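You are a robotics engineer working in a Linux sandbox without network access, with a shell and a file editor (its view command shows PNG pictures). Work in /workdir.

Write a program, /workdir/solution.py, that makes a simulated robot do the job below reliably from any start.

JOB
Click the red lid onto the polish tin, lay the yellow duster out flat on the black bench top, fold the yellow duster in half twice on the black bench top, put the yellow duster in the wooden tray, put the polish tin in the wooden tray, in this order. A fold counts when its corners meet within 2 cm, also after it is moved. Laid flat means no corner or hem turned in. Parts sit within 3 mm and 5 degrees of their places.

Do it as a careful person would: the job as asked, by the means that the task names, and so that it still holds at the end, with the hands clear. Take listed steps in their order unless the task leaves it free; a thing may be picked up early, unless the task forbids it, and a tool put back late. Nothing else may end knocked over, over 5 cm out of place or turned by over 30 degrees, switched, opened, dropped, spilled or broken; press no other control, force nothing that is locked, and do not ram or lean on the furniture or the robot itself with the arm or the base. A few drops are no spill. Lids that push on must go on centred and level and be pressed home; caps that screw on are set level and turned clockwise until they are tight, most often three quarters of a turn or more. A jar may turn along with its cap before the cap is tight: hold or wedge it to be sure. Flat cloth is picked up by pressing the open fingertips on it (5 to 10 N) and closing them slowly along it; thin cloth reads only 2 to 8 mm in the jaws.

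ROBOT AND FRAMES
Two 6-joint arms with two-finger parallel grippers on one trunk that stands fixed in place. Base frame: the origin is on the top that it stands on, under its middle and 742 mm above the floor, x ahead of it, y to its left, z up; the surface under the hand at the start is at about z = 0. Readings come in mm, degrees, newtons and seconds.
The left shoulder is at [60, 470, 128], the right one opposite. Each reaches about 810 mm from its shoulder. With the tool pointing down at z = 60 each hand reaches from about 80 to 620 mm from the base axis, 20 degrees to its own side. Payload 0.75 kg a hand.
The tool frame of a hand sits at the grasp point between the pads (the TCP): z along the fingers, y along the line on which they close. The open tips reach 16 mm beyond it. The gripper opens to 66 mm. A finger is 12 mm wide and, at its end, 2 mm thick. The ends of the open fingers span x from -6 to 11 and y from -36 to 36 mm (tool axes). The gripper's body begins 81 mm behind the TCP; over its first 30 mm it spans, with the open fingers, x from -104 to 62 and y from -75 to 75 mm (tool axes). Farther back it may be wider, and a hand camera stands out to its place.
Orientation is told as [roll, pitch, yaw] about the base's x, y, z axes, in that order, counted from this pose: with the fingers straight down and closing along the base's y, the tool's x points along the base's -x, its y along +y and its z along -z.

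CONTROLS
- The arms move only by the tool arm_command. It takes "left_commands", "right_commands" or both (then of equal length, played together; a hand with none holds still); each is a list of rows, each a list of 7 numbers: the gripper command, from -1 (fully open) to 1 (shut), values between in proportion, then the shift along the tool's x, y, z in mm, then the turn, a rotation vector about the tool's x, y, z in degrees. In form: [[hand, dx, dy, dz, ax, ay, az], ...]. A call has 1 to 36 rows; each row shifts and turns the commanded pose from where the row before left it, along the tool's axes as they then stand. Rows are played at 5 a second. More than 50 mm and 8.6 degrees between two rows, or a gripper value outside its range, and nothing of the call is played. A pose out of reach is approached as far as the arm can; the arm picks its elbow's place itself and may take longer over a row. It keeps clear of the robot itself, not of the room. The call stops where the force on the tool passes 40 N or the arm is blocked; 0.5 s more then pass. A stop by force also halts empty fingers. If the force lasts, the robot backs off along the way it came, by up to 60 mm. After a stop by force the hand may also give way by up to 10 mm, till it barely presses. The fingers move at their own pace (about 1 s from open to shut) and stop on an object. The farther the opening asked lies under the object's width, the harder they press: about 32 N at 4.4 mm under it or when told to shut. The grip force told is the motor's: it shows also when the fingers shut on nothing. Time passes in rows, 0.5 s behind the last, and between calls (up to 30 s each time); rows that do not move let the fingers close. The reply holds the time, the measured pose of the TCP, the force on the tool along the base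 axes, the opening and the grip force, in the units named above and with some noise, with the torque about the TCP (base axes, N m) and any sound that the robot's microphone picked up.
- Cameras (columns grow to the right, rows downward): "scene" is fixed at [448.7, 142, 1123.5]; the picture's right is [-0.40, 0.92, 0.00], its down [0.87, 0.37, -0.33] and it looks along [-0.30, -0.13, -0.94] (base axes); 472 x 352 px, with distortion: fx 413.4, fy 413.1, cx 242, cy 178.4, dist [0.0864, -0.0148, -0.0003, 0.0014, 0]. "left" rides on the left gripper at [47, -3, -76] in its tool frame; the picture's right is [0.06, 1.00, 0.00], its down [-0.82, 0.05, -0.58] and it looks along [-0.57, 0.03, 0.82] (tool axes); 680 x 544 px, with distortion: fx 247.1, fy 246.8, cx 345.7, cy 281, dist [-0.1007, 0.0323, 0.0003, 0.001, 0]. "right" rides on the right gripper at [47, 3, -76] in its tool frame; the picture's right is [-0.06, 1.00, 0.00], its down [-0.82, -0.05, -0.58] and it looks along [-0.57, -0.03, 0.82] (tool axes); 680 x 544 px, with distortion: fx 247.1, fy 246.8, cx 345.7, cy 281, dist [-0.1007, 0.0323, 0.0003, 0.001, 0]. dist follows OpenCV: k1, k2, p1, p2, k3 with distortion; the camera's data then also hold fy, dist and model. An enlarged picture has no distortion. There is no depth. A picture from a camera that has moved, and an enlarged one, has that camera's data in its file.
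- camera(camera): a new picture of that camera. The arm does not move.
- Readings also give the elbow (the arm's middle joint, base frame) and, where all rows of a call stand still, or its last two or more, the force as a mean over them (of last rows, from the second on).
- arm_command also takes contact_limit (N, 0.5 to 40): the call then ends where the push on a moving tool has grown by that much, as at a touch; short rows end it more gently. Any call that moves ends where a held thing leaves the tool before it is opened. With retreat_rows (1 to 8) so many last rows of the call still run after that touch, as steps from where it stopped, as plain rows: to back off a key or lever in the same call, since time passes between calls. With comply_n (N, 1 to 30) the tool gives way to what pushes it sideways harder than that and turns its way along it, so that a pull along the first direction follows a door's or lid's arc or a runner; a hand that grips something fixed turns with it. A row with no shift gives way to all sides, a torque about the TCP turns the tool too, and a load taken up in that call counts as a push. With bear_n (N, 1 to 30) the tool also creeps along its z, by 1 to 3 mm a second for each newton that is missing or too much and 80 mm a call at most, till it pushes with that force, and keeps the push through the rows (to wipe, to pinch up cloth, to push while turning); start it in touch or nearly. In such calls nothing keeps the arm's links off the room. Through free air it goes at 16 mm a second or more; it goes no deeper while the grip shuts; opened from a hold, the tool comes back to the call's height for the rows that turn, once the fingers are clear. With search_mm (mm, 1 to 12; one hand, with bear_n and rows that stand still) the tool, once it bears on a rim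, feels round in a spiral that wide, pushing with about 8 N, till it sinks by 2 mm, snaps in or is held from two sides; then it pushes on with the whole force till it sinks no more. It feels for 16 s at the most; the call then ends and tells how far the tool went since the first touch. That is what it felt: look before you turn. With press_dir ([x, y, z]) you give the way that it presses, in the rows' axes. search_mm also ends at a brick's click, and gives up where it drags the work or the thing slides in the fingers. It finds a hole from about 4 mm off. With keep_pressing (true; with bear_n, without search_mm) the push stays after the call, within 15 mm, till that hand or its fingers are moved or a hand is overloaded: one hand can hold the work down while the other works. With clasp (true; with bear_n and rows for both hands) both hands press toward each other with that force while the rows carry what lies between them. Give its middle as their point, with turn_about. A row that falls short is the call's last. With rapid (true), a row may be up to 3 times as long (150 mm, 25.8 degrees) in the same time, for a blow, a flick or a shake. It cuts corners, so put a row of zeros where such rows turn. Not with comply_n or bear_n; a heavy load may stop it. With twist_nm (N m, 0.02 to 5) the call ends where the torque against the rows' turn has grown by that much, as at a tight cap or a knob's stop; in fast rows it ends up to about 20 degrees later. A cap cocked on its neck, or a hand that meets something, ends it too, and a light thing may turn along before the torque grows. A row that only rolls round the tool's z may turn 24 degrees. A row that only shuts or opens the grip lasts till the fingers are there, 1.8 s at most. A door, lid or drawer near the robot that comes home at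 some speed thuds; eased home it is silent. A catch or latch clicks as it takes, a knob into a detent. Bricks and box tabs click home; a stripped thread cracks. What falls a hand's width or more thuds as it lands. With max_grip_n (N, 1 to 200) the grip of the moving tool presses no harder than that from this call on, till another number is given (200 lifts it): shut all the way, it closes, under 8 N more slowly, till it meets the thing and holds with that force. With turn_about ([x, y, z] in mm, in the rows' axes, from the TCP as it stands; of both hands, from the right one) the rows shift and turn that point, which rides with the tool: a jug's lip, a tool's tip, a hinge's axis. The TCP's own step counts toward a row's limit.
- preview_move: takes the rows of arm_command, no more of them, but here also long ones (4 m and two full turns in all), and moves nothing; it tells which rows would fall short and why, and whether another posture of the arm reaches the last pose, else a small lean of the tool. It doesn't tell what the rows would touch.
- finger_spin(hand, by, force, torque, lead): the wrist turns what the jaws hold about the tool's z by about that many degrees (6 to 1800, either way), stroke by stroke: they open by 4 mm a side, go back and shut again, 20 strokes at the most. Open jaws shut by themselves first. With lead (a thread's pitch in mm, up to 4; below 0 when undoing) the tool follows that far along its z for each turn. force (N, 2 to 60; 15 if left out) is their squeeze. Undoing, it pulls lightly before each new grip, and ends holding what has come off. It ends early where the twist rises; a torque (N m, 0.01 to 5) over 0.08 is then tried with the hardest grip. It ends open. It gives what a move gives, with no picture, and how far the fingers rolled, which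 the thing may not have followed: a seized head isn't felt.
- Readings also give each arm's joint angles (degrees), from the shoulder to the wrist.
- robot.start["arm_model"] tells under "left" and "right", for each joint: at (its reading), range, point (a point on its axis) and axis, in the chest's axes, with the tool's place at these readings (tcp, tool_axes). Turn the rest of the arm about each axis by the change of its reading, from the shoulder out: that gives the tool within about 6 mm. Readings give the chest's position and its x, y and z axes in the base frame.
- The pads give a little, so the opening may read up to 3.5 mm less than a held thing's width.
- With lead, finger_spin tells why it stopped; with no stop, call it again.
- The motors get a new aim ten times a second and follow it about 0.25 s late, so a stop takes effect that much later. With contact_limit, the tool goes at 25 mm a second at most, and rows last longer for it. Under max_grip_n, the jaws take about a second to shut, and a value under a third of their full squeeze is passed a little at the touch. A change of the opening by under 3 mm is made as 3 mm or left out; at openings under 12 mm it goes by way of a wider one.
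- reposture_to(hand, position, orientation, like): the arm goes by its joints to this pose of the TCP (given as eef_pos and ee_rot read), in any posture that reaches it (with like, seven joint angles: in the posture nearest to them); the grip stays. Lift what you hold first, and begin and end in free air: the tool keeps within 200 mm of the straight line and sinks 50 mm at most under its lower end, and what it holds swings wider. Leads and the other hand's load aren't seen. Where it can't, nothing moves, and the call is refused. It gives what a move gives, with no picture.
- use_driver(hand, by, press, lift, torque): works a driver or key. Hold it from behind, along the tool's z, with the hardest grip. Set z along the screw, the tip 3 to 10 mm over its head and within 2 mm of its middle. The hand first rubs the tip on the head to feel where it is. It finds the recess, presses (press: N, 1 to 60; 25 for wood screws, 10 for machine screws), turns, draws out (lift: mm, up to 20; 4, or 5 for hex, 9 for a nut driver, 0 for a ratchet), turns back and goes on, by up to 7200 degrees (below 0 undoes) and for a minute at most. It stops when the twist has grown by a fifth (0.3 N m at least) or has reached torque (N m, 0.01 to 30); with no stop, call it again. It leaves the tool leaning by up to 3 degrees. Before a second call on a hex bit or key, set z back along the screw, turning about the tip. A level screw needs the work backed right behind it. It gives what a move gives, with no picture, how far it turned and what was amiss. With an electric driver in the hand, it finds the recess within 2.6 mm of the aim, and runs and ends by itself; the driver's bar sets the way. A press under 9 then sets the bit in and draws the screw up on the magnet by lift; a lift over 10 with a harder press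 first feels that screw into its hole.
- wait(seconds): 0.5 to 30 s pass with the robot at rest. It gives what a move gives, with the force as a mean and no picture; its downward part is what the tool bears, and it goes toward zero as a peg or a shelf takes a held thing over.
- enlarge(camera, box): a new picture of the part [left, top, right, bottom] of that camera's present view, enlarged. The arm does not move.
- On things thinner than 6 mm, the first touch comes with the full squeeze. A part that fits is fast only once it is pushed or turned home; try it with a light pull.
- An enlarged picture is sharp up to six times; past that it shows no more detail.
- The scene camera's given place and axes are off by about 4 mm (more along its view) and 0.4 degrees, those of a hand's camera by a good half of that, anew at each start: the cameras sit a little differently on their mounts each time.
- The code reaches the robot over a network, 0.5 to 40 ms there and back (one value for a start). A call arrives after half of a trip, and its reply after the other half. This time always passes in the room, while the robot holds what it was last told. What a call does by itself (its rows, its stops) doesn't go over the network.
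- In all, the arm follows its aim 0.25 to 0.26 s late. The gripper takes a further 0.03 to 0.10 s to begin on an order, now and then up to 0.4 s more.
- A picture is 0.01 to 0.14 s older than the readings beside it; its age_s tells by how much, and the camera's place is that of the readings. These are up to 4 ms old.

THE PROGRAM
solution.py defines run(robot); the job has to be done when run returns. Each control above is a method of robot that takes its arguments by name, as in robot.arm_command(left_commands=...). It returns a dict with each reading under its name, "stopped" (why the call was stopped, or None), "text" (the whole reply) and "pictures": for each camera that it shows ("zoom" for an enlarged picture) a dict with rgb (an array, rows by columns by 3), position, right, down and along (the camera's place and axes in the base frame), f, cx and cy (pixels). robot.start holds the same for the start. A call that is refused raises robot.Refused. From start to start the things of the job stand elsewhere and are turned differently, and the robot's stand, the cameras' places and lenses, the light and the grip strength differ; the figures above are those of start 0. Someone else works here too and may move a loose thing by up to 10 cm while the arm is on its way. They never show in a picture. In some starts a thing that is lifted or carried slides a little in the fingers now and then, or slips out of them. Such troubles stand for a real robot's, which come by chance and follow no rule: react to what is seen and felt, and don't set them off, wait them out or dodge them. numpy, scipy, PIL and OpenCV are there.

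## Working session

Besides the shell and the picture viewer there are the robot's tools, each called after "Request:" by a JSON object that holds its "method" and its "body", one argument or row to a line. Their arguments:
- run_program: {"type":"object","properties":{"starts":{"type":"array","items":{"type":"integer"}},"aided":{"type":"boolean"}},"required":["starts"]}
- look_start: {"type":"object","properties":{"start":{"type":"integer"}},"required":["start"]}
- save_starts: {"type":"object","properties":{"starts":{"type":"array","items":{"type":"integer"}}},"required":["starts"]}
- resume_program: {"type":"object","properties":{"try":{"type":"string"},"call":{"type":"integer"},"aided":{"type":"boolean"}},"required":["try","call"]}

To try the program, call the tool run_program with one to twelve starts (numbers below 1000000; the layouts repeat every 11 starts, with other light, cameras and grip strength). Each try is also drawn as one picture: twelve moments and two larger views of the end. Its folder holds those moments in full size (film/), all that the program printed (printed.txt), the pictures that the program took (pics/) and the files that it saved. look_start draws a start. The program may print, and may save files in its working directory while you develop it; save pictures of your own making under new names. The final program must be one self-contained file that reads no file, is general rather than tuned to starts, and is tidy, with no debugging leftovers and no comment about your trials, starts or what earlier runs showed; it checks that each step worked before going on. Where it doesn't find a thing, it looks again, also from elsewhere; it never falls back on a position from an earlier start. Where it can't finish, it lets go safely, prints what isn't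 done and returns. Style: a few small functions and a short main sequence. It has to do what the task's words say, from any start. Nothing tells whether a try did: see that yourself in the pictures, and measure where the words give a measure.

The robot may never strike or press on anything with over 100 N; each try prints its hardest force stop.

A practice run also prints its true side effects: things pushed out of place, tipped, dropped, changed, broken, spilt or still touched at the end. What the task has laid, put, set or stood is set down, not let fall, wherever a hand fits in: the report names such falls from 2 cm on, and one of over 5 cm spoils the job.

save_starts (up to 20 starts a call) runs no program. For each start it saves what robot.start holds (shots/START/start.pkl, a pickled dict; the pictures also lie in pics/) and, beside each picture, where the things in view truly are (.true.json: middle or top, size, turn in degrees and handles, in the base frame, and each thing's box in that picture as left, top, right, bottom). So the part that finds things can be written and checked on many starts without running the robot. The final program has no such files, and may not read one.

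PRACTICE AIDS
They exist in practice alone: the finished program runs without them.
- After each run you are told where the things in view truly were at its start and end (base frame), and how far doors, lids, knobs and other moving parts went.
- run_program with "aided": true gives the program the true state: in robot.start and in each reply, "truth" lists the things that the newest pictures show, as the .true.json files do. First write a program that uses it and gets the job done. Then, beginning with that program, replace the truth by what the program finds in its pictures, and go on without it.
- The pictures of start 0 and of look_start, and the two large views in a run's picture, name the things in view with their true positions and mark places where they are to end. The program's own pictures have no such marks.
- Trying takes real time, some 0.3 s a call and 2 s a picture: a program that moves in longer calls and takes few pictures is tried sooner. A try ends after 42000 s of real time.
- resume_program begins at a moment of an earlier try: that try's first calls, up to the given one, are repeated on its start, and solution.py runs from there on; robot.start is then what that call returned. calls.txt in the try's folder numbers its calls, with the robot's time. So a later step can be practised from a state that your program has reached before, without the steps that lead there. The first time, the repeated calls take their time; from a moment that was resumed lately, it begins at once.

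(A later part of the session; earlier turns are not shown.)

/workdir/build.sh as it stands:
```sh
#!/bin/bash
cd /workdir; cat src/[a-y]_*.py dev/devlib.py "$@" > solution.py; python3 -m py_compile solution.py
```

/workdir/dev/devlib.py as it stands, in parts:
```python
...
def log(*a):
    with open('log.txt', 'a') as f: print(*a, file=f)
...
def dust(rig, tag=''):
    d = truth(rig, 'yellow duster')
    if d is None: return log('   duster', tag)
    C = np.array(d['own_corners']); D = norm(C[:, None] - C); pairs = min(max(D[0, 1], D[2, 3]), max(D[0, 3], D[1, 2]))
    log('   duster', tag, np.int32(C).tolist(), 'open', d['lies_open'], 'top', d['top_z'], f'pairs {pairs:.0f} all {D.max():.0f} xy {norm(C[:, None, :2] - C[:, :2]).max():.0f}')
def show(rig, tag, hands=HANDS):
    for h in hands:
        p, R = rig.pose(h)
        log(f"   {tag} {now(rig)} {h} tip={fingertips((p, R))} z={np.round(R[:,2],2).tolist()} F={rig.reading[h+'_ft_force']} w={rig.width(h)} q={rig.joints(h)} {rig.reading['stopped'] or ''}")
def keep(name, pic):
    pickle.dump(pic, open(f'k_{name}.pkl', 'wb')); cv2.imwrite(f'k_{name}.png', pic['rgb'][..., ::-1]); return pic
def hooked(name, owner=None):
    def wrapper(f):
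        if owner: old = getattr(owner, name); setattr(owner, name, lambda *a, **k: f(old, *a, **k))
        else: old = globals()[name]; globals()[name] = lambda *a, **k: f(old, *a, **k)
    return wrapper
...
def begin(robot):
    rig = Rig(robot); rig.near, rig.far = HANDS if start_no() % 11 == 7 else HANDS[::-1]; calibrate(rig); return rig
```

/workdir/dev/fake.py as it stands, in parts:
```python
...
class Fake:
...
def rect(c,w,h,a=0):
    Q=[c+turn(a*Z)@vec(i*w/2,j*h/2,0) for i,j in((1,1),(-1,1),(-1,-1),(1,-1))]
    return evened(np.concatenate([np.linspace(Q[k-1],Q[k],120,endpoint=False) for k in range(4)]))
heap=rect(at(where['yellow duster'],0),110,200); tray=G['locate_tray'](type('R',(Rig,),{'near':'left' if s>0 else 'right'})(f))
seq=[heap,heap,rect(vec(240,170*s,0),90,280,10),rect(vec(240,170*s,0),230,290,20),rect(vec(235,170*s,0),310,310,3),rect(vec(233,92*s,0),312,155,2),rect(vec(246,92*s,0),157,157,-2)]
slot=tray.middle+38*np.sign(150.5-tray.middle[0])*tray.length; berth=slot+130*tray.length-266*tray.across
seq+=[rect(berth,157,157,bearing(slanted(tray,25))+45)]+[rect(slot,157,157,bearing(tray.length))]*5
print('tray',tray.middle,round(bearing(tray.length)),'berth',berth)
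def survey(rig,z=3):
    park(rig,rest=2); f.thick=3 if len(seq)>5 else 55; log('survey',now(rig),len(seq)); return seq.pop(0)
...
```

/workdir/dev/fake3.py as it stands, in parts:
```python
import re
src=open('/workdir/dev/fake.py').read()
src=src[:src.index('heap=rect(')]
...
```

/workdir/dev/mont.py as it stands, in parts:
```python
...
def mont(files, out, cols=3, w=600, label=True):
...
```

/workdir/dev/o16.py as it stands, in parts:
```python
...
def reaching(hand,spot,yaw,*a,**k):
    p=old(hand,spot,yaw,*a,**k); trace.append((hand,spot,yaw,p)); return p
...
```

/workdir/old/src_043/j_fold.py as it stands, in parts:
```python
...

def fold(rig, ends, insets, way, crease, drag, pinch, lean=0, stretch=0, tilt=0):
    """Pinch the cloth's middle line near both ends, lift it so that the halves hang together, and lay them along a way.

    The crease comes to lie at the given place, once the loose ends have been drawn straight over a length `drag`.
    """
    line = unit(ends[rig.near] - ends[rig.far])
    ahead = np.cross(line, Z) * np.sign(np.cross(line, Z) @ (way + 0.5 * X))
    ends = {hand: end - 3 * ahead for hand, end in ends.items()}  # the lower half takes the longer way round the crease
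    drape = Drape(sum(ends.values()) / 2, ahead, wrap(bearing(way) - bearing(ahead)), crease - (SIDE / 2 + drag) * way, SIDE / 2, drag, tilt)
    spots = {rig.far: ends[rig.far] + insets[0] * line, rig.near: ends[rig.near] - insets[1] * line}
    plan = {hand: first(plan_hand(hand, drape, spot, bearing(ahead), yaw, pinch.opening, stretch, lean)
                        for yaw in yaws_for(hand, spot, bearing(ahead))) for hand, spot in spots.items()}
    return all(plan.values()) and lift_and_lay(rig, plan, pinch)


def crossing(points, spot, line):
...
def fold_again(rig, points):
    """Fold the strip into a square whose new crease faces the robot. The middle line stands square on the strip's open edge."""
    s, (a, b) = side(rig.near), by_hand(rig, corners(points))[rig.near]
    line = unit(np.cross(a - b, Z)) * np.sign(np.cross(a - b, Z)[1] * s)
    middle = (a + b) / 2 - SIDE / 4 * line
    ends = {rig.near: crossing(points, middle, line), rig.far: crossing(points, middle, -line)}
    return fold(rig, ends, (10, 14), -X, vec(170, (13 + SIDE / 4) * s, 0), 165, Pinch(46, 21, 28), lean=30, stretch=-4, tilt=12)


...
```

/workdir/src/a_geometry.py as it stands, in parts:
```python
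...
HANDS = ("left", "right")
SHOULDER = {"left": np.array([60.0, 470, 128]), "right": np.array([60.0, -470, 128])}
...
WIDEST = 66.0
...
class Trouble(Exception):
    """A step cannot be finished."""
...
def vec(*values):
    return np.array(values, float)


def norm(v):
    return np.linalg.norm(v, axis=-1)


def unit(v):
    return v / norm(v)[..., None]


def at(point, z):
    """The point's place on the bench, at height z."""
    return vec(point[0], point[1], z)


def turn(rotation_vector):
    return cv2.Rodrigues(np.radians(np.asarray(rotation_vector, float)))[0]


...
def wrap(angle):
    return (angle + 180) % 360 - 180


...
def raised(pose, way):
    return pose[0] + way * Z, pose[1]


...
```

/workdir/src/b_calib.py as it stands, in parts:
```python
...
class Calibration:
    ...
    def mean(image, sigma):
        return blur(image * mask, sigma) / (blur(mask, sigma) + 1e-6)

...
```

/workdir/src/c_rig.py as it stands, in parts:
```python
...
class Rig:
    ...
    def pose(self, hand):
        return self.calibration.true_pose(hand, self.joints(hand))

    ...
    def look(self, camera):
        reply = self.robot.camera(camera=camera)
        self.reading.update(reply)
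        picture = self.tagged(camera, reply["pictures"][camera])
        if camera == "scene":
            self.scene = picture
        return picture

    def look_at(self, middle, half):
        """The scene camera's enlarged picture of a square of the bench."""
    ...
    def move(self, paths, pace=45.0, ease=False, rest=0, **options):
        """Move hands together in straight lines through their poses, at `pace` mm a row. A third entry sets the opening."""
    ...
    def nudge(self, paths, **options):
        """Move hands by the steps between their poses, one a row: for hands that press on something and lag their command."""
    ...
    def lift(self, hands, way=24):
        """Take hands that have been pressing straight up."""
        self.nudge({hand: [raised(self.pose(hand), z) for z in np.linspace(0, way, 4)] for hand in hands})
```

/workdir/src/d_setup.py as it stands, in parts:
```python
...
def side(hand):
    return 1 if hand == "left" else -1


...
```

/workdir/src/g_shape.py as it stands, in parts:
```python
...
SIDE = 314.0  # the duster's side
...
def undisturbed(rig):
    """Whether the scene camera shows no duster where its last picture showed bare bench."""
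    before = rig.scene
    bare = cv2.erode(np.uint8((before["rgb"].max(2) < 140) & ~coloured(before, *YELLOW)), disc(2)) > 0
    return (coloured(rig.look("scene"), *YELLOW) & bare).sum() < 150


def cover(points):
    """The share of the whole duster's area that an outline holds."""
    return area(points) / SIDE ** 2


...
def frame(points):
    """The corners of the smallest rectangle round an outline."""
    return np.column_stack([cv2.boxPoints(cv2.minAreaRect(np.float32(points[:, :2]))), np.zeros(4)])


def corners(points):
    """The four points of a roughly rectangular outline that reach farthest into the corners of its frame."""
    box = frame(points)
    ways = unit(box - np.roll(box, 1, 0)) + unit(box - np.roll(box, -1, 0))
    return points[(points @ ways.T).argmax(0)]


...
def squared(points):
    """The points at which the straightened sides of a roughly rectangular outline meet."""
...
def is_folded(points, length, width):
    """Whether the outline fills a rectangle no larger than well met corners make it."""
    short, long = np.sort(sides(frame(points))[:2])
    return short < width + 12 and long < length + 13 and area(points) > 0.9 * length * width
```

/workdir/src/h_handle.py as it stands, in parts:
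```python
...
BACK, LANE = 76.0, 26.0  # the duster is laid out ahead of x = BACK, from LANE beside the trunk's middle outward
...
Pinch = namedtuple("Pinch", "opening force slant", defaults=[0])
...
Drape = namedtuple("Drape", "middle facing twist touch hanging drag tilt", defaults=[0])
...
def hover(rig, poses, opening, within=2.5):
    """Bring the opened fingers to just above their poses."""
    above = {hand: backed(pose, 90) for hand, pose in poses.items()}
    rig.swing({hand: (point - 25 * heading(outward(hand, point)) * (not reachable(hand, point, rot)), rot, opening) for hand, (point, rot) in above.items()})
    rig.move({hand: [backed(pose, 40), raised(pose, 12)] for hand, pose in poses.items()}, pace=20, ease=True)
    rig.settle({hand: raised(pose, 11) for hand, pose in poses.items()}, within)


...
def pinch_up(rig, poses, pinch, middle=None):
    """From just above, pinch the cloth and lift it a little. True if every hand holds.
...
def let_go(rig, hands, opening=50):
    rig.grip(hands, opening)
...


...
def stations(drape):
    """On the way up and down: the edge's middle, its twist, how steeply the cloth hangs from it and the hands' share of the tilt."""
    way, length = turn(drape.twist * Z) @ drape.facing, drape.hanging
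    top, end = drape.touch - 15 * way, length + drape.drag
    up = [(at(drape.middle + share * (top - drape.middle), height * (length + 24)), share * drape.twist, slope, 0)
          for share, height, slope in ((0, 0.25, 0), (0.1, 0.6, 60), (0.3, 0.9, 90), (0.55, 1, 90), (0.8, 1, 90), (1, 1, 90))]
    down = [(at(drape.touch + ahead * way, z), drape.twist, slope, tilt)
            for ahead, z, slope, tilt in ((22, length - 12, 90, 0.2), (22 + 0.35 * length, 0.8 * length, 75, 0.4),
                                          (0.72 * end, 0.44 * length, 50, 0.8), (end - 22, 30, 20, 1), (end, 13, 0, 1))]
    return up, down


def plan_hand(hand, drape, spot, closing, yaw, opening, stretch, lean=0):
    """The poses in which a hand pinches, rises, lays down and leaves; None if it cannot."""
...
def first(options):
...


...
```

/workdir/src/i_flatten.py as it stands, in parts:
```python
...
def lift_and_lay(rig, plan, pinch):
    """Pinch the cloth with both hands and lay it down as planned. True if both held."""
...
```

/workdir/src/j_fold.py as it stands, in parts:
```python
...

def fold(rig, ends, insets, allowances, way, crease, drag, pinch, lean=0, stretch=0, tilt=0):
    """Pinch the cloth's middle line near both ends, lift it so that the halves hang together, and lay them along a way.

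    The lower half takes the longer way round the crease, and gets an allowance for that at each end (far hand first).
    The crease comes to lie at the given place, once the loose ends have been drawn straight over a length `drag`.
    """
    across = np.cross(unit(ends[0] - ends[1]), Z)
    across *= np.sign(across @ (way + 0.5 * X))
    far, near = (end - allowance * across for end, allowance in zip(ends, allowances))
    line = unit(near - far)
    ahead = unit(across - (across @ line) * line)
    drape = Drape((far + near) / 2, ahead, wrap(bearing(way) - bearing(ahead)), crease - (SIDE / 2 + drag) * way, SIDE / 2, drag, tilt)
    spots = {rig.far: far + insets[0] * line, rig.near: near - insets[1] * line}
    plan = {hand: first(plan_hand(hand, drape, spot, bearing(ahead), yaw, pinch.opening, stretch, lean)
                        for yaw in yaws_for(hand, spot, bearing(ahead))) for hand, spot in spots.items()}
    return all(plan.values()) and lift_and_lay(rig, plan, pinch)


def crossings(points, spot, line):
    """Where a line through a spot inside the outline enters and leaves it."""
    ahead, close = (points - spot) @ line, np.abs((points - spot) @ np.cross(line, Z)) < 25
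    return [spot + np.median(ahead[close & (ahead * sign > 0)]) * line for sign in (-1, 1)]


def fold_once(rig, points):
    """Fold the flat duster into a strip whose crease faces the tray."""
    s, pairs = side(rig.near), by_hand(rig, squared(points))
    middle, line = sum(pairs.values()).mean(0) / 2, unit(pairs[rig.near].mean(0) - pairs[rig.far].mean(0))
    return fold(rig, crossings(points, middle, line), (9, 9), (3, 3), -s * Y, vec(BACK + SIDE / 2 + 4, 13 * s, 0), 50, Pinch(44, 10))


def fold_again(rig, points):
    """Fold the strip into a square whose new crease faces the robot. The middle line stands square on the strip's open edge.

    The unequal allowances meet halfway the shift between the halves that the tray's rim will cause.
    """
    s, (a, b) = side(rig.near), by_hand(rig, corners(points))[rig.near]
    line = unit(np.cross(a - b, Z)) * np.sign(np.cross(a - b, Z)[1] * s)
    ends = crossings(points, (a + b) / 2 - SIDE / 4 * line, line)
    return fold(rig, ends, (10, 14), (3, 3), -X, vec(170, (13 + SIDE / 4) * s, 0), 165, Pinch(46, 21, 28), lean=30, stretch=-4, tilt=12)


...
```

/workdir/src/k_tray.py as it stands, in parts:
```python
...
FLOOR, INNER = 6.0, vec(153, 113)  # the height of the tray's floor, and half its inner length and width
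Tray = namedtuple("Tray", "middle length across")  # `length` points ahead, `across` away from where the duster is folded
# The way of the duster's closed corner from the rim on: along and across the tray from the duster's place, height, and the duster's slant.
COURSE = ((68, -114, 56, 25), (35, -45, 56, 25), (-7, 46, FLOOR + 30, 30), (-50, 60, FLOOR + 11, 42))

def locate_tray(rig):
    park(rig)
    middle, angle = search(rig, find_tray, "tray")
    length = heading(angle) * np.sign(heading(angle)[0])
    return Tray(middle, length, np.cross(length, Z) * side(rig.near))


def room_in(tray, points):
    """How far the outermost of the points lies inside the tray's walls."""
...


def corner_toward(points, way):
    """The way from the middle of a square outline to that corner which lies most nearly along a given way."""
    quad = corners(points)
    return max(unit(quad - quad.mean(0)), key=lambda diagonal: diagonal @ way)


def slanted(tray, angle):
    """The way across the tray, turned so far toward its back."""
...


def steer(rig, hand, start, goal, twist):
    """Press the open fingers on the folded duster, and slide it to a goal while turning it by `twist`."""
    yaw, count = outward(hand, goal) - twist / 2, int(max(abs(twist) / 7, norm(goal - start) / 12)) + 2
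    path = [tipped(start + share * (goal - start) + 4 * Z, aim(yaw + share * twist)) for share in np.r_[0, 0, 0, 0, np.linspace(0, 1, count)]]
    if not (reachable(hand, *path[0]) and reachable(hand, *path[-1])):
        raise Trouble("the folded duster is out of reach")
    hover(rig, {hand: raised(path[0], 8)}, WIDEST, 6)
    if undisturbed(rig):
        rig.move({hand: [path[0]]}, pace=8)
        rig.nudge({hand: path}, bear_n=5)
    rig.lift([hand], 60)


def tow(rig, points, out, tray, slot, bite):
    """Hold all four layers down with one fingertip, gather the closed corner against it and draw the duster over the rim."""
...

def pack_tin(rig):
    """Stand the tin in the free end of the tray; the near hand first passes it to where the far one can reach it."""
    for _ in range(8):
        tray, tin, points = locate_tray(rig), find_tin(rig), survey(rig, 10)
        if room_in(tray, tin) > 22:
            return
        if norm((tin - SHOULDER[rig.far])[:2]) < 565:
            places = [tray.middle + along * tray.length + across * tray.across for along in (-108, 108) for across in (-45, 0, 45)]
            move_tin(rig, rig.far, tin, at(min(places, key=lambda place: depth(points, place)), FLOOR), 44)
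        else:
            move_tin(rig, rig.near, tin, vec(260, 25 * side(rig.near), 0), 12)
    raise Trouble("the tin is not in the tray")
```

```bash
cd /workdir && cp -r src old/src_044 && python3 - <<'E'
import sys; sys.path.insert(0,'dev'); from ed import *
cut('src/j_fold.py','def fold(','def crossings','''def fold(rig, ends, insets, way, crease, drag, pinch, lean=0, stretch=0, tilt=0):
    """Pinch the cloth's middle line near both ends (far hand first), lift it so that the halves hang together, and lay them along a way.

    The crease comes to lie at the given place, once the loose ends have been drawn straight over a length `drag`.
    """
    line = unit(ends[1] - ends[0])
    ahead = np.cross(line, Z) * np.sign(np.cross(line, Z) @ (way + 0.5 * X))
    drape = Drape(sum(ends) / 2, ahead, wrap(bearing(way) - bearing(ahead)), crease - (SIDE / 2 + drag) * way, SIDE / 2, drag, tilt)
    spots = {rig.far: ends[0] + insets[0] * line, rig.near: ends[1] - insets[1] * line}
    plan = {hand: first(plan_hand(hand, drape, spot, bearing(ahead), yaw, pinch.opening, stretch, lean)
                        for yaw in yaws_for(hand, spot, bearing(ahead))) for hand, spot in spots.items()}
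    return all(plan.values()) and lift_and_lay(rig, plan, pinch)


''')
sub('src/j_fold.py','(9, 9), (3, 3), -s * Y, vec(BACK + SIDE / 2 + 4, 13 * s, 0), 50, Pinch(44, 10)','(9, 9), -s * Y, vec(BACK + SIDE / 2, 13 * s, 0), 50, Pinch(47, 10)')
sub('src/j_fold.py','(10, 14), (3, 3), -X','(10, 14), -X')
sub('src/j_fold.py','''open edge.

    The unequal allowances meet halfway the shift between the halves that the tray's rim will cause.
    """''','open edge."""')
cut('src/h_handle.py','    down = [(at(drape.touch + ahead','    return up, down','''    falls = [(22, length - 12, 90, 0.2), (22 + 0.35 * length, 0.8 * length, 75, 0.4)]
    if length < SIDE:
        falls += [(0.86 * length, 0.44 * length, 50, 0.8), (length + 5, 22, 20, 1), (length + 25, 12, 0, 1), (end, 12, 0, 1)]
    else:
        falls += [(0.72 * end, 0.44 * length, 50, 0.8), (end - 22, 30, 20, 1), (end, 13, 0, 1)]
    down = [(at(drape.touch + ahead * way, z), drape.twist, slope, tilt) for ahead, z, slope, tilt in falls]
''')
sub('src/h_handle.py','if length < SIDE:','if length < SIDE and drape.drag < 100:')
cut('src/k_tray.py','# The way of the duster','def locate_tray','''# The way of the hand that holds the duster's crease: how far short of its end, and how high.
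COURSE = (95, 70), (60, 62), (20, FLOOR + 28), (0, FLOOR + 11)


''')
cut('src/k_tray.py','def corner_toward','def steer','''def side_toward(points, way):
    """The way in which that side of a square outline faces which is turned most nearly to a given way."""
    box = frame(points)
    return max(unit(box - np.roll(box, 1, 0)), key=lambda normal: normal @ way)


''')
cut('src/k_tray.py','def tow','def pack_tin','''def tow(rig, points, out, slot, bite):
    """Hold all four layers down with one fingertip, gather the middle of the crease against it and draw the duster over the rim."""
    hand, pinch = rig.far, Pinch(bite + 16, 9)
    held = crossings(points, frame(points).mean(0), out)[1] - bite * out
    end = slot + (SIDE / 4 + 14 - bite) * out
    stops = [held + pinch.opening / 2 * out + 3 * Z, held + 15 * out + 45 * Z, at(held + 45 * out, COURSE[0][1])]
    stops += [at(end - short * out, z) for short, z in COURSE]
    stops += [stops[-1] + 14 * out + z * Z for z in (3, 70)]
    poses = first(poses for yaw in yaws_for(hand, (held + end) / 2, bearing(out))
                  for poses in [[reaching(hand, place, yaw, (yaw, yaw + 180), range(0, 48, 2), None, 6 * np.cross(Z, out) * (place is stops[0]))
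                                 for place in stops]] if all(poses))
    if poses is None:
        raise Trouble("the tray is out of reach")
    hover(rig, {hand: raised(poses[0], 6)}, pinch.opening, 1.5)
    if undisturbed(rig) and pinch_up(rig, {hand: poses[0]}, pinch, frame(points).mean(0)) and rig.move({hand: poses[1:-2]}, pace=16):
        rig.move({hand: [(*pose, 38) for pose in poses[-2:]]}, pace=8)
    else:
        let_go(rig, [hand])


def slide_into_tray(rig, points):
    """Turn the folded duster's last crease to the tray and draw it into the tray's front end. True if it lies there, still folded."""
    crease = -X
    for attempt in range(8):
        tray = locate_tray(rig)
        if room_in(tray, points) > -2:
            return True
        slot = tray.middle + 40 * tray.length
        berth = slot - 236 * tray.across
        berth += (np.clip(berth[0], 155, 290) - berth[0]) * tray.length
        middle, crease = frame(points).mean(0), side_toward(points, crease)
        twist = wrap(bearing(slot - berth) - bearing(crease))
        if room_in(tray, middle) > 0:
            steer(rig, rig.far, at(middle, FLOOR), at(slot, FLOOR), 0)
        elif abs(twist) > 8 or norm(berth - middle) > 20:
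            crease = turn(steer(rig, min(HANDS, key=lambda hand: max(norm(at(place, 0) - SHOULDER[hand]) for place in (middle, berth))), middle, berth, twist) * Z) @ crease
        else:
            tow(rig, points, unit(slot - middle), slot, 30 + attempt)
        points = survey(rig, 10)
        if not is_packet(points):
            break
    return False


''')
sub('src/k_tray.py','''while turning it by `twist`."""''','''while turning it by `twist`. How far it was turned."""''')
sub('src/k_tray.py','''    if undisturbed(rig):
        rig.move({hand: [path[0]]}, pace=8)
        rig.nudge({hand: path}, bear_n=5)
    rig.lift([hand], 60)
''','''    still = undisturbed(rig)
    if still:
        rig.move({hand: [path[0]]}, pace=8)
        rig.nudge({hand: path}, bear_n=5)
    rig.lift([hand], 60)
    return twist * still
''')
E
cat > dev/e26.py <<'E'
CAP = 1e9
def is_packet(points): return is_folded(points, SIDE / 2 + 25, SIDE / 2 + 20) or is_folded(points, SIDE / 2 + 7, SIDE / 2 + 2) or is_folded(points, SIDE / 2, SIDE / 2)
@hooked('move', Rig)
def _(old, rig, paths, pace=45.0, **k):
    if pace == 16 and len(paths) == 1:
        (h, path), = paths.items(); keep(f'{N[0]:02d}up', rig.look_at(at(rig.pose(h)[0], 0), 150)); dust(rig, 'up')
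        old(rig, {h: path[:2]}, pace, **k); keep(f'{N[0]:02d}high', rig.look_at(at(rig.pose(h)[0], 0), 150)); keep(f'{N[0]:02d}highn', rig.look(rig.near)); dust(rig, 'high')
        out = old(rig, {h: path[2:]}, pace, **k); keep(f'{N[0]:02d}towed', rig.look_at(at(rig.pose(h)[0], 0), 170)); show(rig, 'towed', paths); dust(rig, 'towed'); return out
    return old(rig, paths, pace, **k)
def run(robot):
    rig = begin(robot)
    points = survey(rig); fold_once(rig, points); points = survey(rig, 6); fold_again(rig, points); points = survey(rig, 6)
    if cover(points) < 0.33: log(slide_into_tray(rig, points))
E
sed -i 's/^heap=rect(.*$/&/; s/^slot=tray.middle.*$/slot=tray.middle+40*tray.length; berth=slot-236*tray.across; berth+=(np.clip(berth[0],155,290)-berth[0])*tray.length/; s/bearing(slanted(tray,25))+45/bearing(slot-berth)/' dev/fake.py
./build.sh dev/full.py && for n in 1 3 5 7 8 9; do python3 dev/fake.py $n 2>&1 | tail -5; done; ./build.sh dev/full.py dev/e26.py
```

```text
call 3 t 5.8 left LIMIT [295.1 964.3 225. ] [ 64.9  50.3  11.3  -1.2 119.2  63.9] [ 68.4  51.8  11.3  -1.2 117.8  67.4]
call 3 t 5.8 left LIMIT [324.3 935.9 239.5] [ 60.8  48.6  11.3  -1.1 120.8  59.7] [ 64.9  50.3  11.3  -1.2 119.2  63.9]
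call 3 t 5.8 left LIMIT [355.1 894.9 255.4] [ 55.6  46.5  11.3  -1.1 122.9  54.5] [ 60.8  48.6  11.3  -1.1 120.8  59.7]
t 141.5 left TRUNK [ 87.  -43.2  28.4]
time 247 calls 141 left 1
tray [ 74. 214.   0.] 4 berth [154.9 -16.9   0. ]
t 138.4 left TRUNK [ 87.  -43.2  28.4]
time 245 calls 140 left 1
tray [190. 238.   0.] 16 berth [290.1  21.2   0. ]
t 121.7 left TRUNK [ 87.  -43.2  28.4]
time 227 calls 129 left 1
tray [ 242. -250.    0.] -6 berth [290.1 -17.8   0. ]
t 144.9 right TRUNK [87.  43.2 28.4]
time 250 calls 141 left 1
tray [130. 218.   0.] 6 berth [194.4 -12.5   0. ]
t 135.8 left TRUNK [ 87.  -43.2  28.4]
time 241 calls 140 left 1
call 3 t 5.8 left LIMIT [295.6 965.8 226.8] [ 64.9  50.2  11.3  -0.9 119.2  63.9] [ 68.3  51.7  11.3  -0.9 117.8  67.4]
call 3 t 5.8 left LIMIT [324.8 937.5 241.2] [ 60.7  48.6  11.3  -0.9 120.8  59.8] [ 64.9  50.2  11.3  -0.9 119.2  63.9]
call 3 t 5.8 left LIMIT [355.6 896.4 257. ] [ 55.5  46.4  11.3  -0.8 122.9  54.6] [ 60.7  48.6  11.3  -0.9 120.8  59.8]
t 141.1 left TRUNK [ 87.  -43.2  28.4]
time 246 calls 141 left 1
```

Request:
{"method": "resume_program", "body": {
  "try": "043_start100",
  "call": 208,
  "aided": true
}}

```text
start 100: the program ran to its end; ended at 390 s after 85 calls; force stops 0; side effects: none; picture: runs/046_start100/film.png
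truly, at the start (base frame, mm): polish tin middle [333.0, -314.0, 18.0], turned 115.0 degrees; polish tin lid middle [255.0, -461.0, 7.0], turned 87.0 degrees; yellow duster middle [-141.0, -60.0, 23.0], its own corners [[-80.0, -84.0, 1.0], [-99.0, 50.0, 2.0], [-107.0, -101.0, 10.0], [-190.0, -172.0, 1.0]], 22% lying open; black bench top top [90.0, 0.0, 0.0], turned 90.0 degrees; wooden tray top [145.0, 232.0, 6.0], turned 97.0 degrees; wooden tray middle [145.0, 232.0, 14.0], turned 97.0 degrees
truly, at the end (base frame, mm): polish tin middle [281.0, -534.0, 18.0], turned 85.0 degrees; polish tin lid middle [281.0, -534.0, 33.0], turned 85.0 degrees; yellow duster middle [184.0, 234.0, 10.0], its own corners [[110.0, 163.0, 7.0], [119.0, 152.0, 9.0], [124.0, 146.0, 9.0], [127.0, 145.0, 10.0]], 27% lying open; black bench top top [90.0, 0.0, 0.0], turned 90.0 degrees; wooden tray top [145.0, 232.0, 6.0], turned 97.0 degrees; wooden tray middle [145.0, 232.0, 14.0], turned 97.0 degrees
```

```bash
cd /workdir && cut -c1-260 runs/046_start100/log.txt; stat -c '%y %n' runs/045_start100/{solution.py,k_01lie.pkl,log.txt} runs/046_start100/{solution.py,k_01lie.pkl,log.txt}
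```

```text
   duster LIE 1 t=274 cover=0.998 sides=[309.7 310.6 301.5 308.6] frame=[319.1 316.9] [[71, -323, 1], [79, -11, 1], [394, -18, 2], [386, -321, 6]] open 0.98 top 9.0 pairs 312 all 444 xy 444
> fold_once t=274 .
   pinch t=295 (47, 10, 0) True left at [233.7 -22.5] closing -2 lean 0 w=2.7 right at [ 224.6 -319.7] closing 178 lean 0 w=2.4
   duster hang w=[2.7, 2.5] [[389, -224, 21], [81, -258, 38], [82, -256, 28], [382, -223, 20]] open 0.11 top 180.0 pairs 10 all 310 xy 310
< fold_once True
   duster LIE 2 t=311 cover=0.503 sides=[317.4 153.2 311.9 151.3] frame=[320.5 158.2] [[399, -167, 3], [86, -173, 1], [84, -169, 1], [393, -159, 1]] open 0.52 top 16.0 pairs 10 all 315 xy 315
> fold_again t=311 .
   STOP t=325 stopped in row 3 (right hand): the held thing left the tool; the commanded pose is now the measured one {'left': (array([243.7, -38.7,   9.3]), [-1.8, 0.7, 2.4]), 'right': (array([ 245.7, -149. ,    7.4]), [0.5, -0.1, 3.2])}
   pinch t=333 (46, 21, 28) True left at [235.9 -37.7] closing 1 lean 30 w=4.3 right at [ 238.5 -151.7] closing -179 lean 30 w=3.4
   duster hang w=[4.3, 3.4] [[528, -174, 26], [504, -169, 35], [510, -168, 25], [527, -163, 26]] open 0.07 top 183.0 pairs 12 all 26 xy 25
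< fold_again True
   duster LIE 3 t=347 cover=0.251 sides=[153.1 154.5 153.1 156.3] frame=[160.9 158.8] [[336, -165, 4], [327, -163, 2], [333, -160, 3], [336, -157, 3]] open 0.27 top 21.0 pairs 8 all 11 xy 11
> slide_into_tray t=347 .
   tray [142. 230.   0.] 6 [145.0, 232.0, 14.0]
> steer t=347 right [256.7 -89.    0. ] [206.4  -0.5   0. ] -83.84356542864263
   duster LIE 4 t=363 cover=0.252 sides=[154.6 153.5 157.7 151.1] frame=[160.2 159.4] [[140, -83, 4], [141, -75, 2], [145, -81, 3], [148, -83, 3]] open 0.26 top 21.0 pairs 8 all 11 xy 11
   tray [142. 230.   0.] 6 [145.0, 232.0, 14.0]
> tow t=363 . [-0.1  1.   0. ] [181.8 234.2   0. ] 31
   pinch t=379 (47, 9, 0) True left at [200.   66.7] closing 96 lean 6 w=8.8
   duster up [[142, -79, 4], [144, -79, 3], [149, -85, 3], [151, -87, 4]] open 0.25 top 25.0 pairs 3 all 12 xy 12
   duster high [[130, -15, 3], [133, -15, 2], [138, -21, 3], [141, -23, 4]] open 0.2 top 90.0 pairs 4 all 14 xy 14
   towed t=385 left tip=[175.7 293.3  21.6] z=[0.01, -0.02, -1.0] F=[1.3, -5.0, -0.1] w=8.8 q=[-58.8 -14.9 146.3   3.8  46.  -58.4] 
   duster towed [[110, 163, 7], [119, 152, 9], [124, 146, 9], [127, 145, 10]] open 0.26 top 36.0 pairs 14 all 25 xy 25
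   duster LIE 5 t=390 cover=0.258 sides=[151.2 160.8 152.4 155.1] frame=[165.1 164.7] [[110, 163, 7], [119, 152, 9], [124, 146, 9], [127, 145, 10]] open 0.27 top 28.0 pairs 14 all 25 xy 25
   tray [142. 230.   0.] 6 [145.0, 232.0, 14.0]
< slide_into_tray True
True
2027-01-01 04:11:38.928602983 +0000 runs/045_start100/solution.py
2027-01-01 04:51:43.956949866 +0000 runs/045_start100/k_01lie.pkl
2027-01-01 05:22:45.687345781 +0000 runs/045_start100/log.txt
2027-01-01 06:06:09.230576006 +0000 runs/046_start100/solution.py
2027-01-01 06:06:12.811348127 +0000 runs/046_start100/k_01lie.pkl
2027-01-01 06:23:31.883836575 +0000 runs/046_start100/log.txt
```

```bash
cd /workdir && python3 - <<'E'
import sys; sys.path.insert(0,'dev'); from seq import *
d='runs/046_start100/'
ims=[cv2.imread(d+f'k_{n}.png') for n in ('03lie','04lie','04up','04high','04highn','04towed','05lie')]
mont(ims,'v/a.png',4,480)
E
```

```text
(no output)
```

View /workdir/v/a.png

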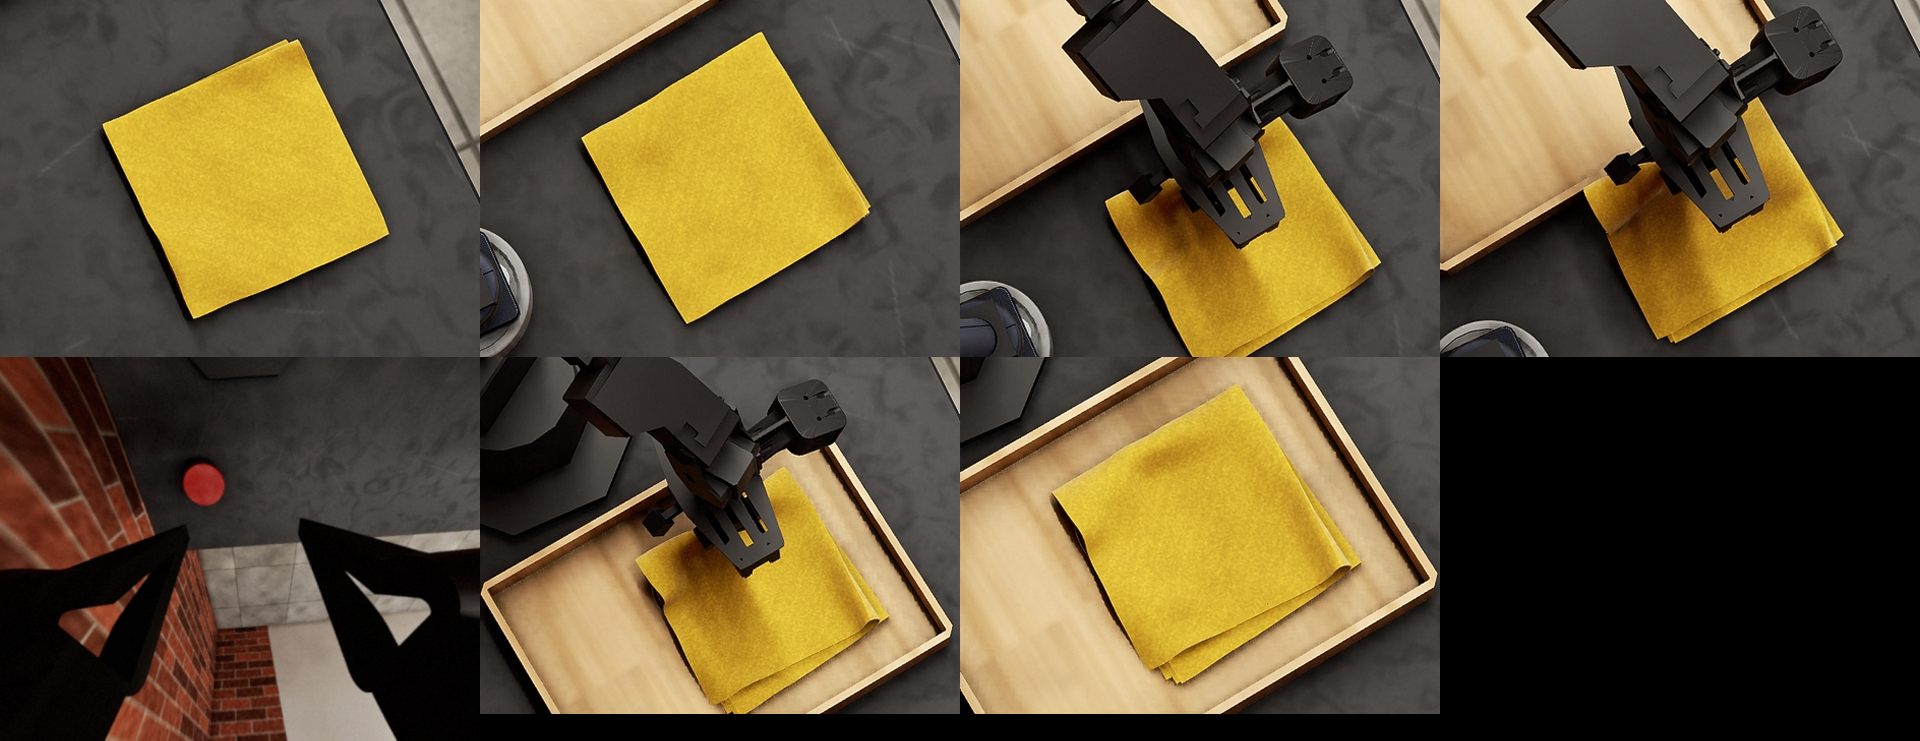

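```bash
cd /workdir && cp src/k_tray.py old/k_tray_crease.py && cp old/src_044/k_tray.py src/k_tray.py && python3 - <<'E'
import sys; sys.path.insert(0,'dev'); from ed import *
cut('src/k_tray.py','# The way of the duster','def locate_tray','''# The way of the duster's loose corners from the rim on: along and across the tray from the duster's place, height, and the duster's slant.
COURSE = ((63, -103, 60, 25), (30, -34, 60, 25), (-13, 56, FLOOR + 30, 30), (-58, 69, FLOOR + 9, 42))


''')
cut('src/k_tray.py','def tow','def pack_tin','''def tow(rig, points, out, tray, slot):
    """Close the fingers across the folded duster's four loose corners, so that these stay together, and draw it over the rim."""
    hand, reach = rig.far, points @ out
    corner = max(squared(points), key=lambda corner: corner @ out)
    spot = corner - max(25, corner @ out - reach.max() + 18) * out
    stops = [(spot, out), (spot + 15 * out + 50 * Z, out)]
    stops += [(at(slot + along * tray.length + across * tray.across, z), slanted(tray, angle)) for along, across, z, angle in COURSE]
    poses = [reaching(hand, place, bearing(-way), (bearing(-way), bearing(way)), range(0, 48, 2)) for place, way in stops]
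    if not all(poses):
        raise Trouble("the tray is out of reach")
    hover(rig, {hand: raised(poses[0], 4)}, WIDEST, 1.5)
    if undisturbed(rig) and pinch_up(rig, {hand: poses[0]}, Pinch(WIDEST, 6)):
        rig.move({hand: poses[1:]}, pace=16)
    let_go(rig, [hand], 40)


def slide_into_tray(rig, points):
    """Bring the folded duster into one end of the tray. True if it lies there, still folded."""
    loose = side(rig.near) * Y + X
    for _ in range(8):
        tray = locate_tray(rig)
        if room_in(tray, points) > -2:
            return True
        slot = tray.middle + 38 * np.sign(150.5 - tray.middle[0]) * tray.length
        berth = slot + 130 * tray.length - 266 * tray.across
        middle, loose = corners(points).mean(0), corner_toward(points, loose)
        twist = wrap(bearing(slanted(tray, 25)) - bearing(loose))
        if room_in(tray, middle) > 0:
            steer(rig, rig.far, at(middle, FLOOR), at(slot, FLOOR), 0)
        elif abs(twist) > 12 or norm(berth - middle) > 25 or (middle - berth) @ tray.across > 12:
            hand = min(HANDS, key=lambda hand: max(norm(at(place, 0) - SHOULDER[hand]) for place in (middle, berth)))
            loose = turn(twist * steer(rig, hand, middle, berth, twist) * Z) @ loose
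        else:
            tow(rig, points, loose, tray, slot)
        points = survey(rig, 10)
        if not is_packet(points):
            break
    return False


''')
sub('src/k_tray.py','''while turning it by `twist`."""''','''while turning it by `twist`. True if it was still there."""''')
sub('src/k_tray.py','''    if undisturbed(rig):
        rig.move({hand: [path[0]]}, pace=8)
        rig.nudge({hand: path}, bear_n=5)
    rig.lift([hand], 60)
''','''    there = undisturbed(rig)
    if there:
        rig.move({hand: [path[0]]}, pace=8)
        rig.nudge({hand: path}, bear_n=5)
    rig.lift([hand], 60)
    return there
''')
E
python3 - <<'E'
import sys; sys.path.insert(0,'/workdir/dev'); from ed import *
cut('/workdir/dev/fake.py','slot=tray.middle','print(','''slot=tray.middle+38*np.sign(150.5-tray.middle[0])*tray.length; berth=slot+130*tray.length-266*tray.across
seq+=[rect(berth,157,157,bearing(slanted(tray,25))+45)]+[rect(slot,157,157,bearing(tray.length))]*5
''')
sub('/workdir/dev/fake.py',"tray=G['locate_tray'](type('R',(Rig,),{'near':'left' if s>0 else 'right'})(f))","tray=G['locate_tray'](type('R',(Rig,),{'near':'left' if s>0 else 'right'})(Fake(int(sys.argv[1]))))")
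E
./build.sh dev/full.py && for n in 0 1 3 4 5 7 8 9 10; do python3 dev/fake.py $n 2>&1 | tail -5; done; ./build.sh dev/full.py dev/e26.py
```

```text
tray [218. 226.   0.] 6 berth [337.3 -28.9   0. ]
t 133.6 left TRUNK [ 87.  -43.2  28.4]
time 241 calls 139 left 1
tray [146. 222.   0.] 6 berth [340.9 -25.    0. ]
t 135.2 left TRUNK [ 87.  -43.2  28.4]
time 243 calls 139 left 1
tray [ 74. 214.   0.] 4 berth [260.1 -39.6   0. ]
t 136.0 left TRUNK [ 87.  -43.2  28.4]
time 245 calls 139 left 1
tray [210. 182.   0.] -6 berth [273.7 -92.2   0. ]
t 137.2 left TRUNK [ 87.  -43.2  28.4]
time 244 calls 139 left 1
tray [190. 238.   0.] 16 berth [351.8   7.7   0. ]
t 119.5 left TRUNK [ 87.  -43.2  28.4]
time 227 calls 128 left 1
tray [ 242. -250.    0.] -6 berth [361.3   4.9   0. ]
t 139.2 right TRUNK [87.  43.2 28.4]
time 246 calls 139 left 1
tray [130. 218.   0.] 6 berth [324.9 -29.    0. ]
t 133.2 left TRUNK [ 87.  -43.2  28.4]
time 241 calls 139 left 1
tray [202. 222.   0.] 14 berth [355.6 -13.8   0. ]
t 134.8 left TRUNK [ 87.  -43.2  28.4]
time 242 calls 139 left 1
tray [190. 262.   0.] 8 berth [318.1  11.4   0. ]
t 136.0 left TRUNK [ 87.  -43.2  28.4]
time 243 calls 139 left 1
```

Request:
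{"method": "resume_program", "body": {
  "try": "043_start100",
  "call": 208,
  "aided": true
}}

```text
start 100: the program ran to its end; ended at 393 s after 86 calls; force stops 0; side effects: none; picture: runs/047_start100/film.png
truly, at the start (base frame, mm): polish tin middle [333.0, -314.0, 18.0], turned 115.0 degrees; polish tin lid middle [255.0, -461.0, 7.0], turned 87.0 degrees; yellow duster middle [-141.0, -60.0, 23.0], its own corners [[-80.0, -84.0, 1.0], [-99.0, 50.0, 2.0], [-107.0, -101.0, 10.0], [-190.0, -172.0, 1.0]], 22% lying open; black bench top top [90.0, 0.0, 0.0], turned 90.0 degrees; wooden tray top [145.0, 232.0, 6.0], turned 97.0 degrees; wooden tray middle [145.0, 232.0, 14.0], turned 97.0 degrees
truly, at the end (base frame, mm): polish tin middle [281.0, -534.0, 18.0], turned 85.0 degrees; polish tin lid middle [281.0, -534.0, 33.0], turned 85.0 degrees; yellow duster middle [172.0, 238.0, 17.0], its own corners [[98.0, 321.0, 30.0], [101.0, 304.0, 7.0], [100.0, 307.0, 10.0], [102.0, 306.0, 19.0]], 23% lying open; black bench top top [90.0, 0.0, 0.0], turned 90.0 degrees; wooden tray top [145.0, 232.0, 6.0], turned 97.0 degrees; wooden tray middle [145.0, 232.0, 14.0], turned 97.0 degrees
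```

```bash
cd /workdir && cut -c1-260 runs/047_start100/log.txt | tail -16; python3 - <<'E'
import sys; sys.path.insert(0,'dev'); from seq import *
d='runs/047_start100/'
ims=[cv2.imread(f) for f in [d+f'k_{n}.png' for n in ('03lie','04lie','04up','04high','04towed','05lie')] if glob.glob(f)]
mont(ims,'v/a.png',3,600)
E
```

```text
   duster LIE 3 t=345 cover=0.246 sides=[153.1 153.4 153.3 151. ] frame=[159.2 158. ] [[337, -164, 4], [328, -166, 3], [334, -160, 3], [338, -152, 3]] open 0.25 top 20.0 pairs 9 all 17 xy 17
> slide_into_tray t=345 .
   tray [142. 230.   0.] 6 [145.0, 232.0, 14.0]
> steer t=345 right [258.3 -88.3   0. ] [336.9 -17.    0. ] 167.17902679446934
< steer True
   duster LIE 4 t=363 cover=0.247 sides=[150.3 150.4 153.9 154.7] frame=[157.8 160.4] [[282, 84, 4], [291, 85, 3], [283, 81, 3], [277, 74, 3]] open 0.26 top 20.0 pairs 9 all 18 xy 18
   tray [142. 230.   0.] 6 [145.0, 232.0, 14.0]
> tow t=363 . [-0.5  0.9  0. ] Tray(middle=array([142., 230.,   0.]), length=array([1. , 0.1, 0. ]), across=array([-0.1,  1. , -0. ])) [179.8 234.    0. ]
   pinch t=382 (66.0, 6, 0) True left at [289.   60.4] closing 32 lean 0 w=3.6
   duster up [[281, 90, 36], [286, 83, 5], [285, 85, 16], [287, 78, 22]] open 0.22 top 44.0 pairs 19 all 32 xy 13
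   duster high [[243, 161, 91], [247, 152, 61], [246, 154, 72], [247, 148, 77]] open 0.19 top 99.0 pairs 20 all 32 xy 14
   towed t=388 left tip=[116.9 294.1  20. ] z=[0.02, -0.02, -1.0] F=[2.3, -3.3, 0.2] w=3.6 q=[-75.4 -20.2 151.2   5.   46.  -27.4] 
   duster towed [[102, 317, 46], [108, 308, 16], [106, 310, 27], [109, 305, 32]] open 0.2 top 54.0 pairs 20 all 32 xy 14
   duster LIE 5 t=392 cover=0.210 sides=[141.4 163.  107.2 156.7] frame=[149.4 172.7] [[98, 321, 30], [101, 304, 7], [100, 307, 10], [102, 306, 19]] open 0.23 top 39.0 pairs 19 all 29 xy 17
< slide_into_tray False
False
```

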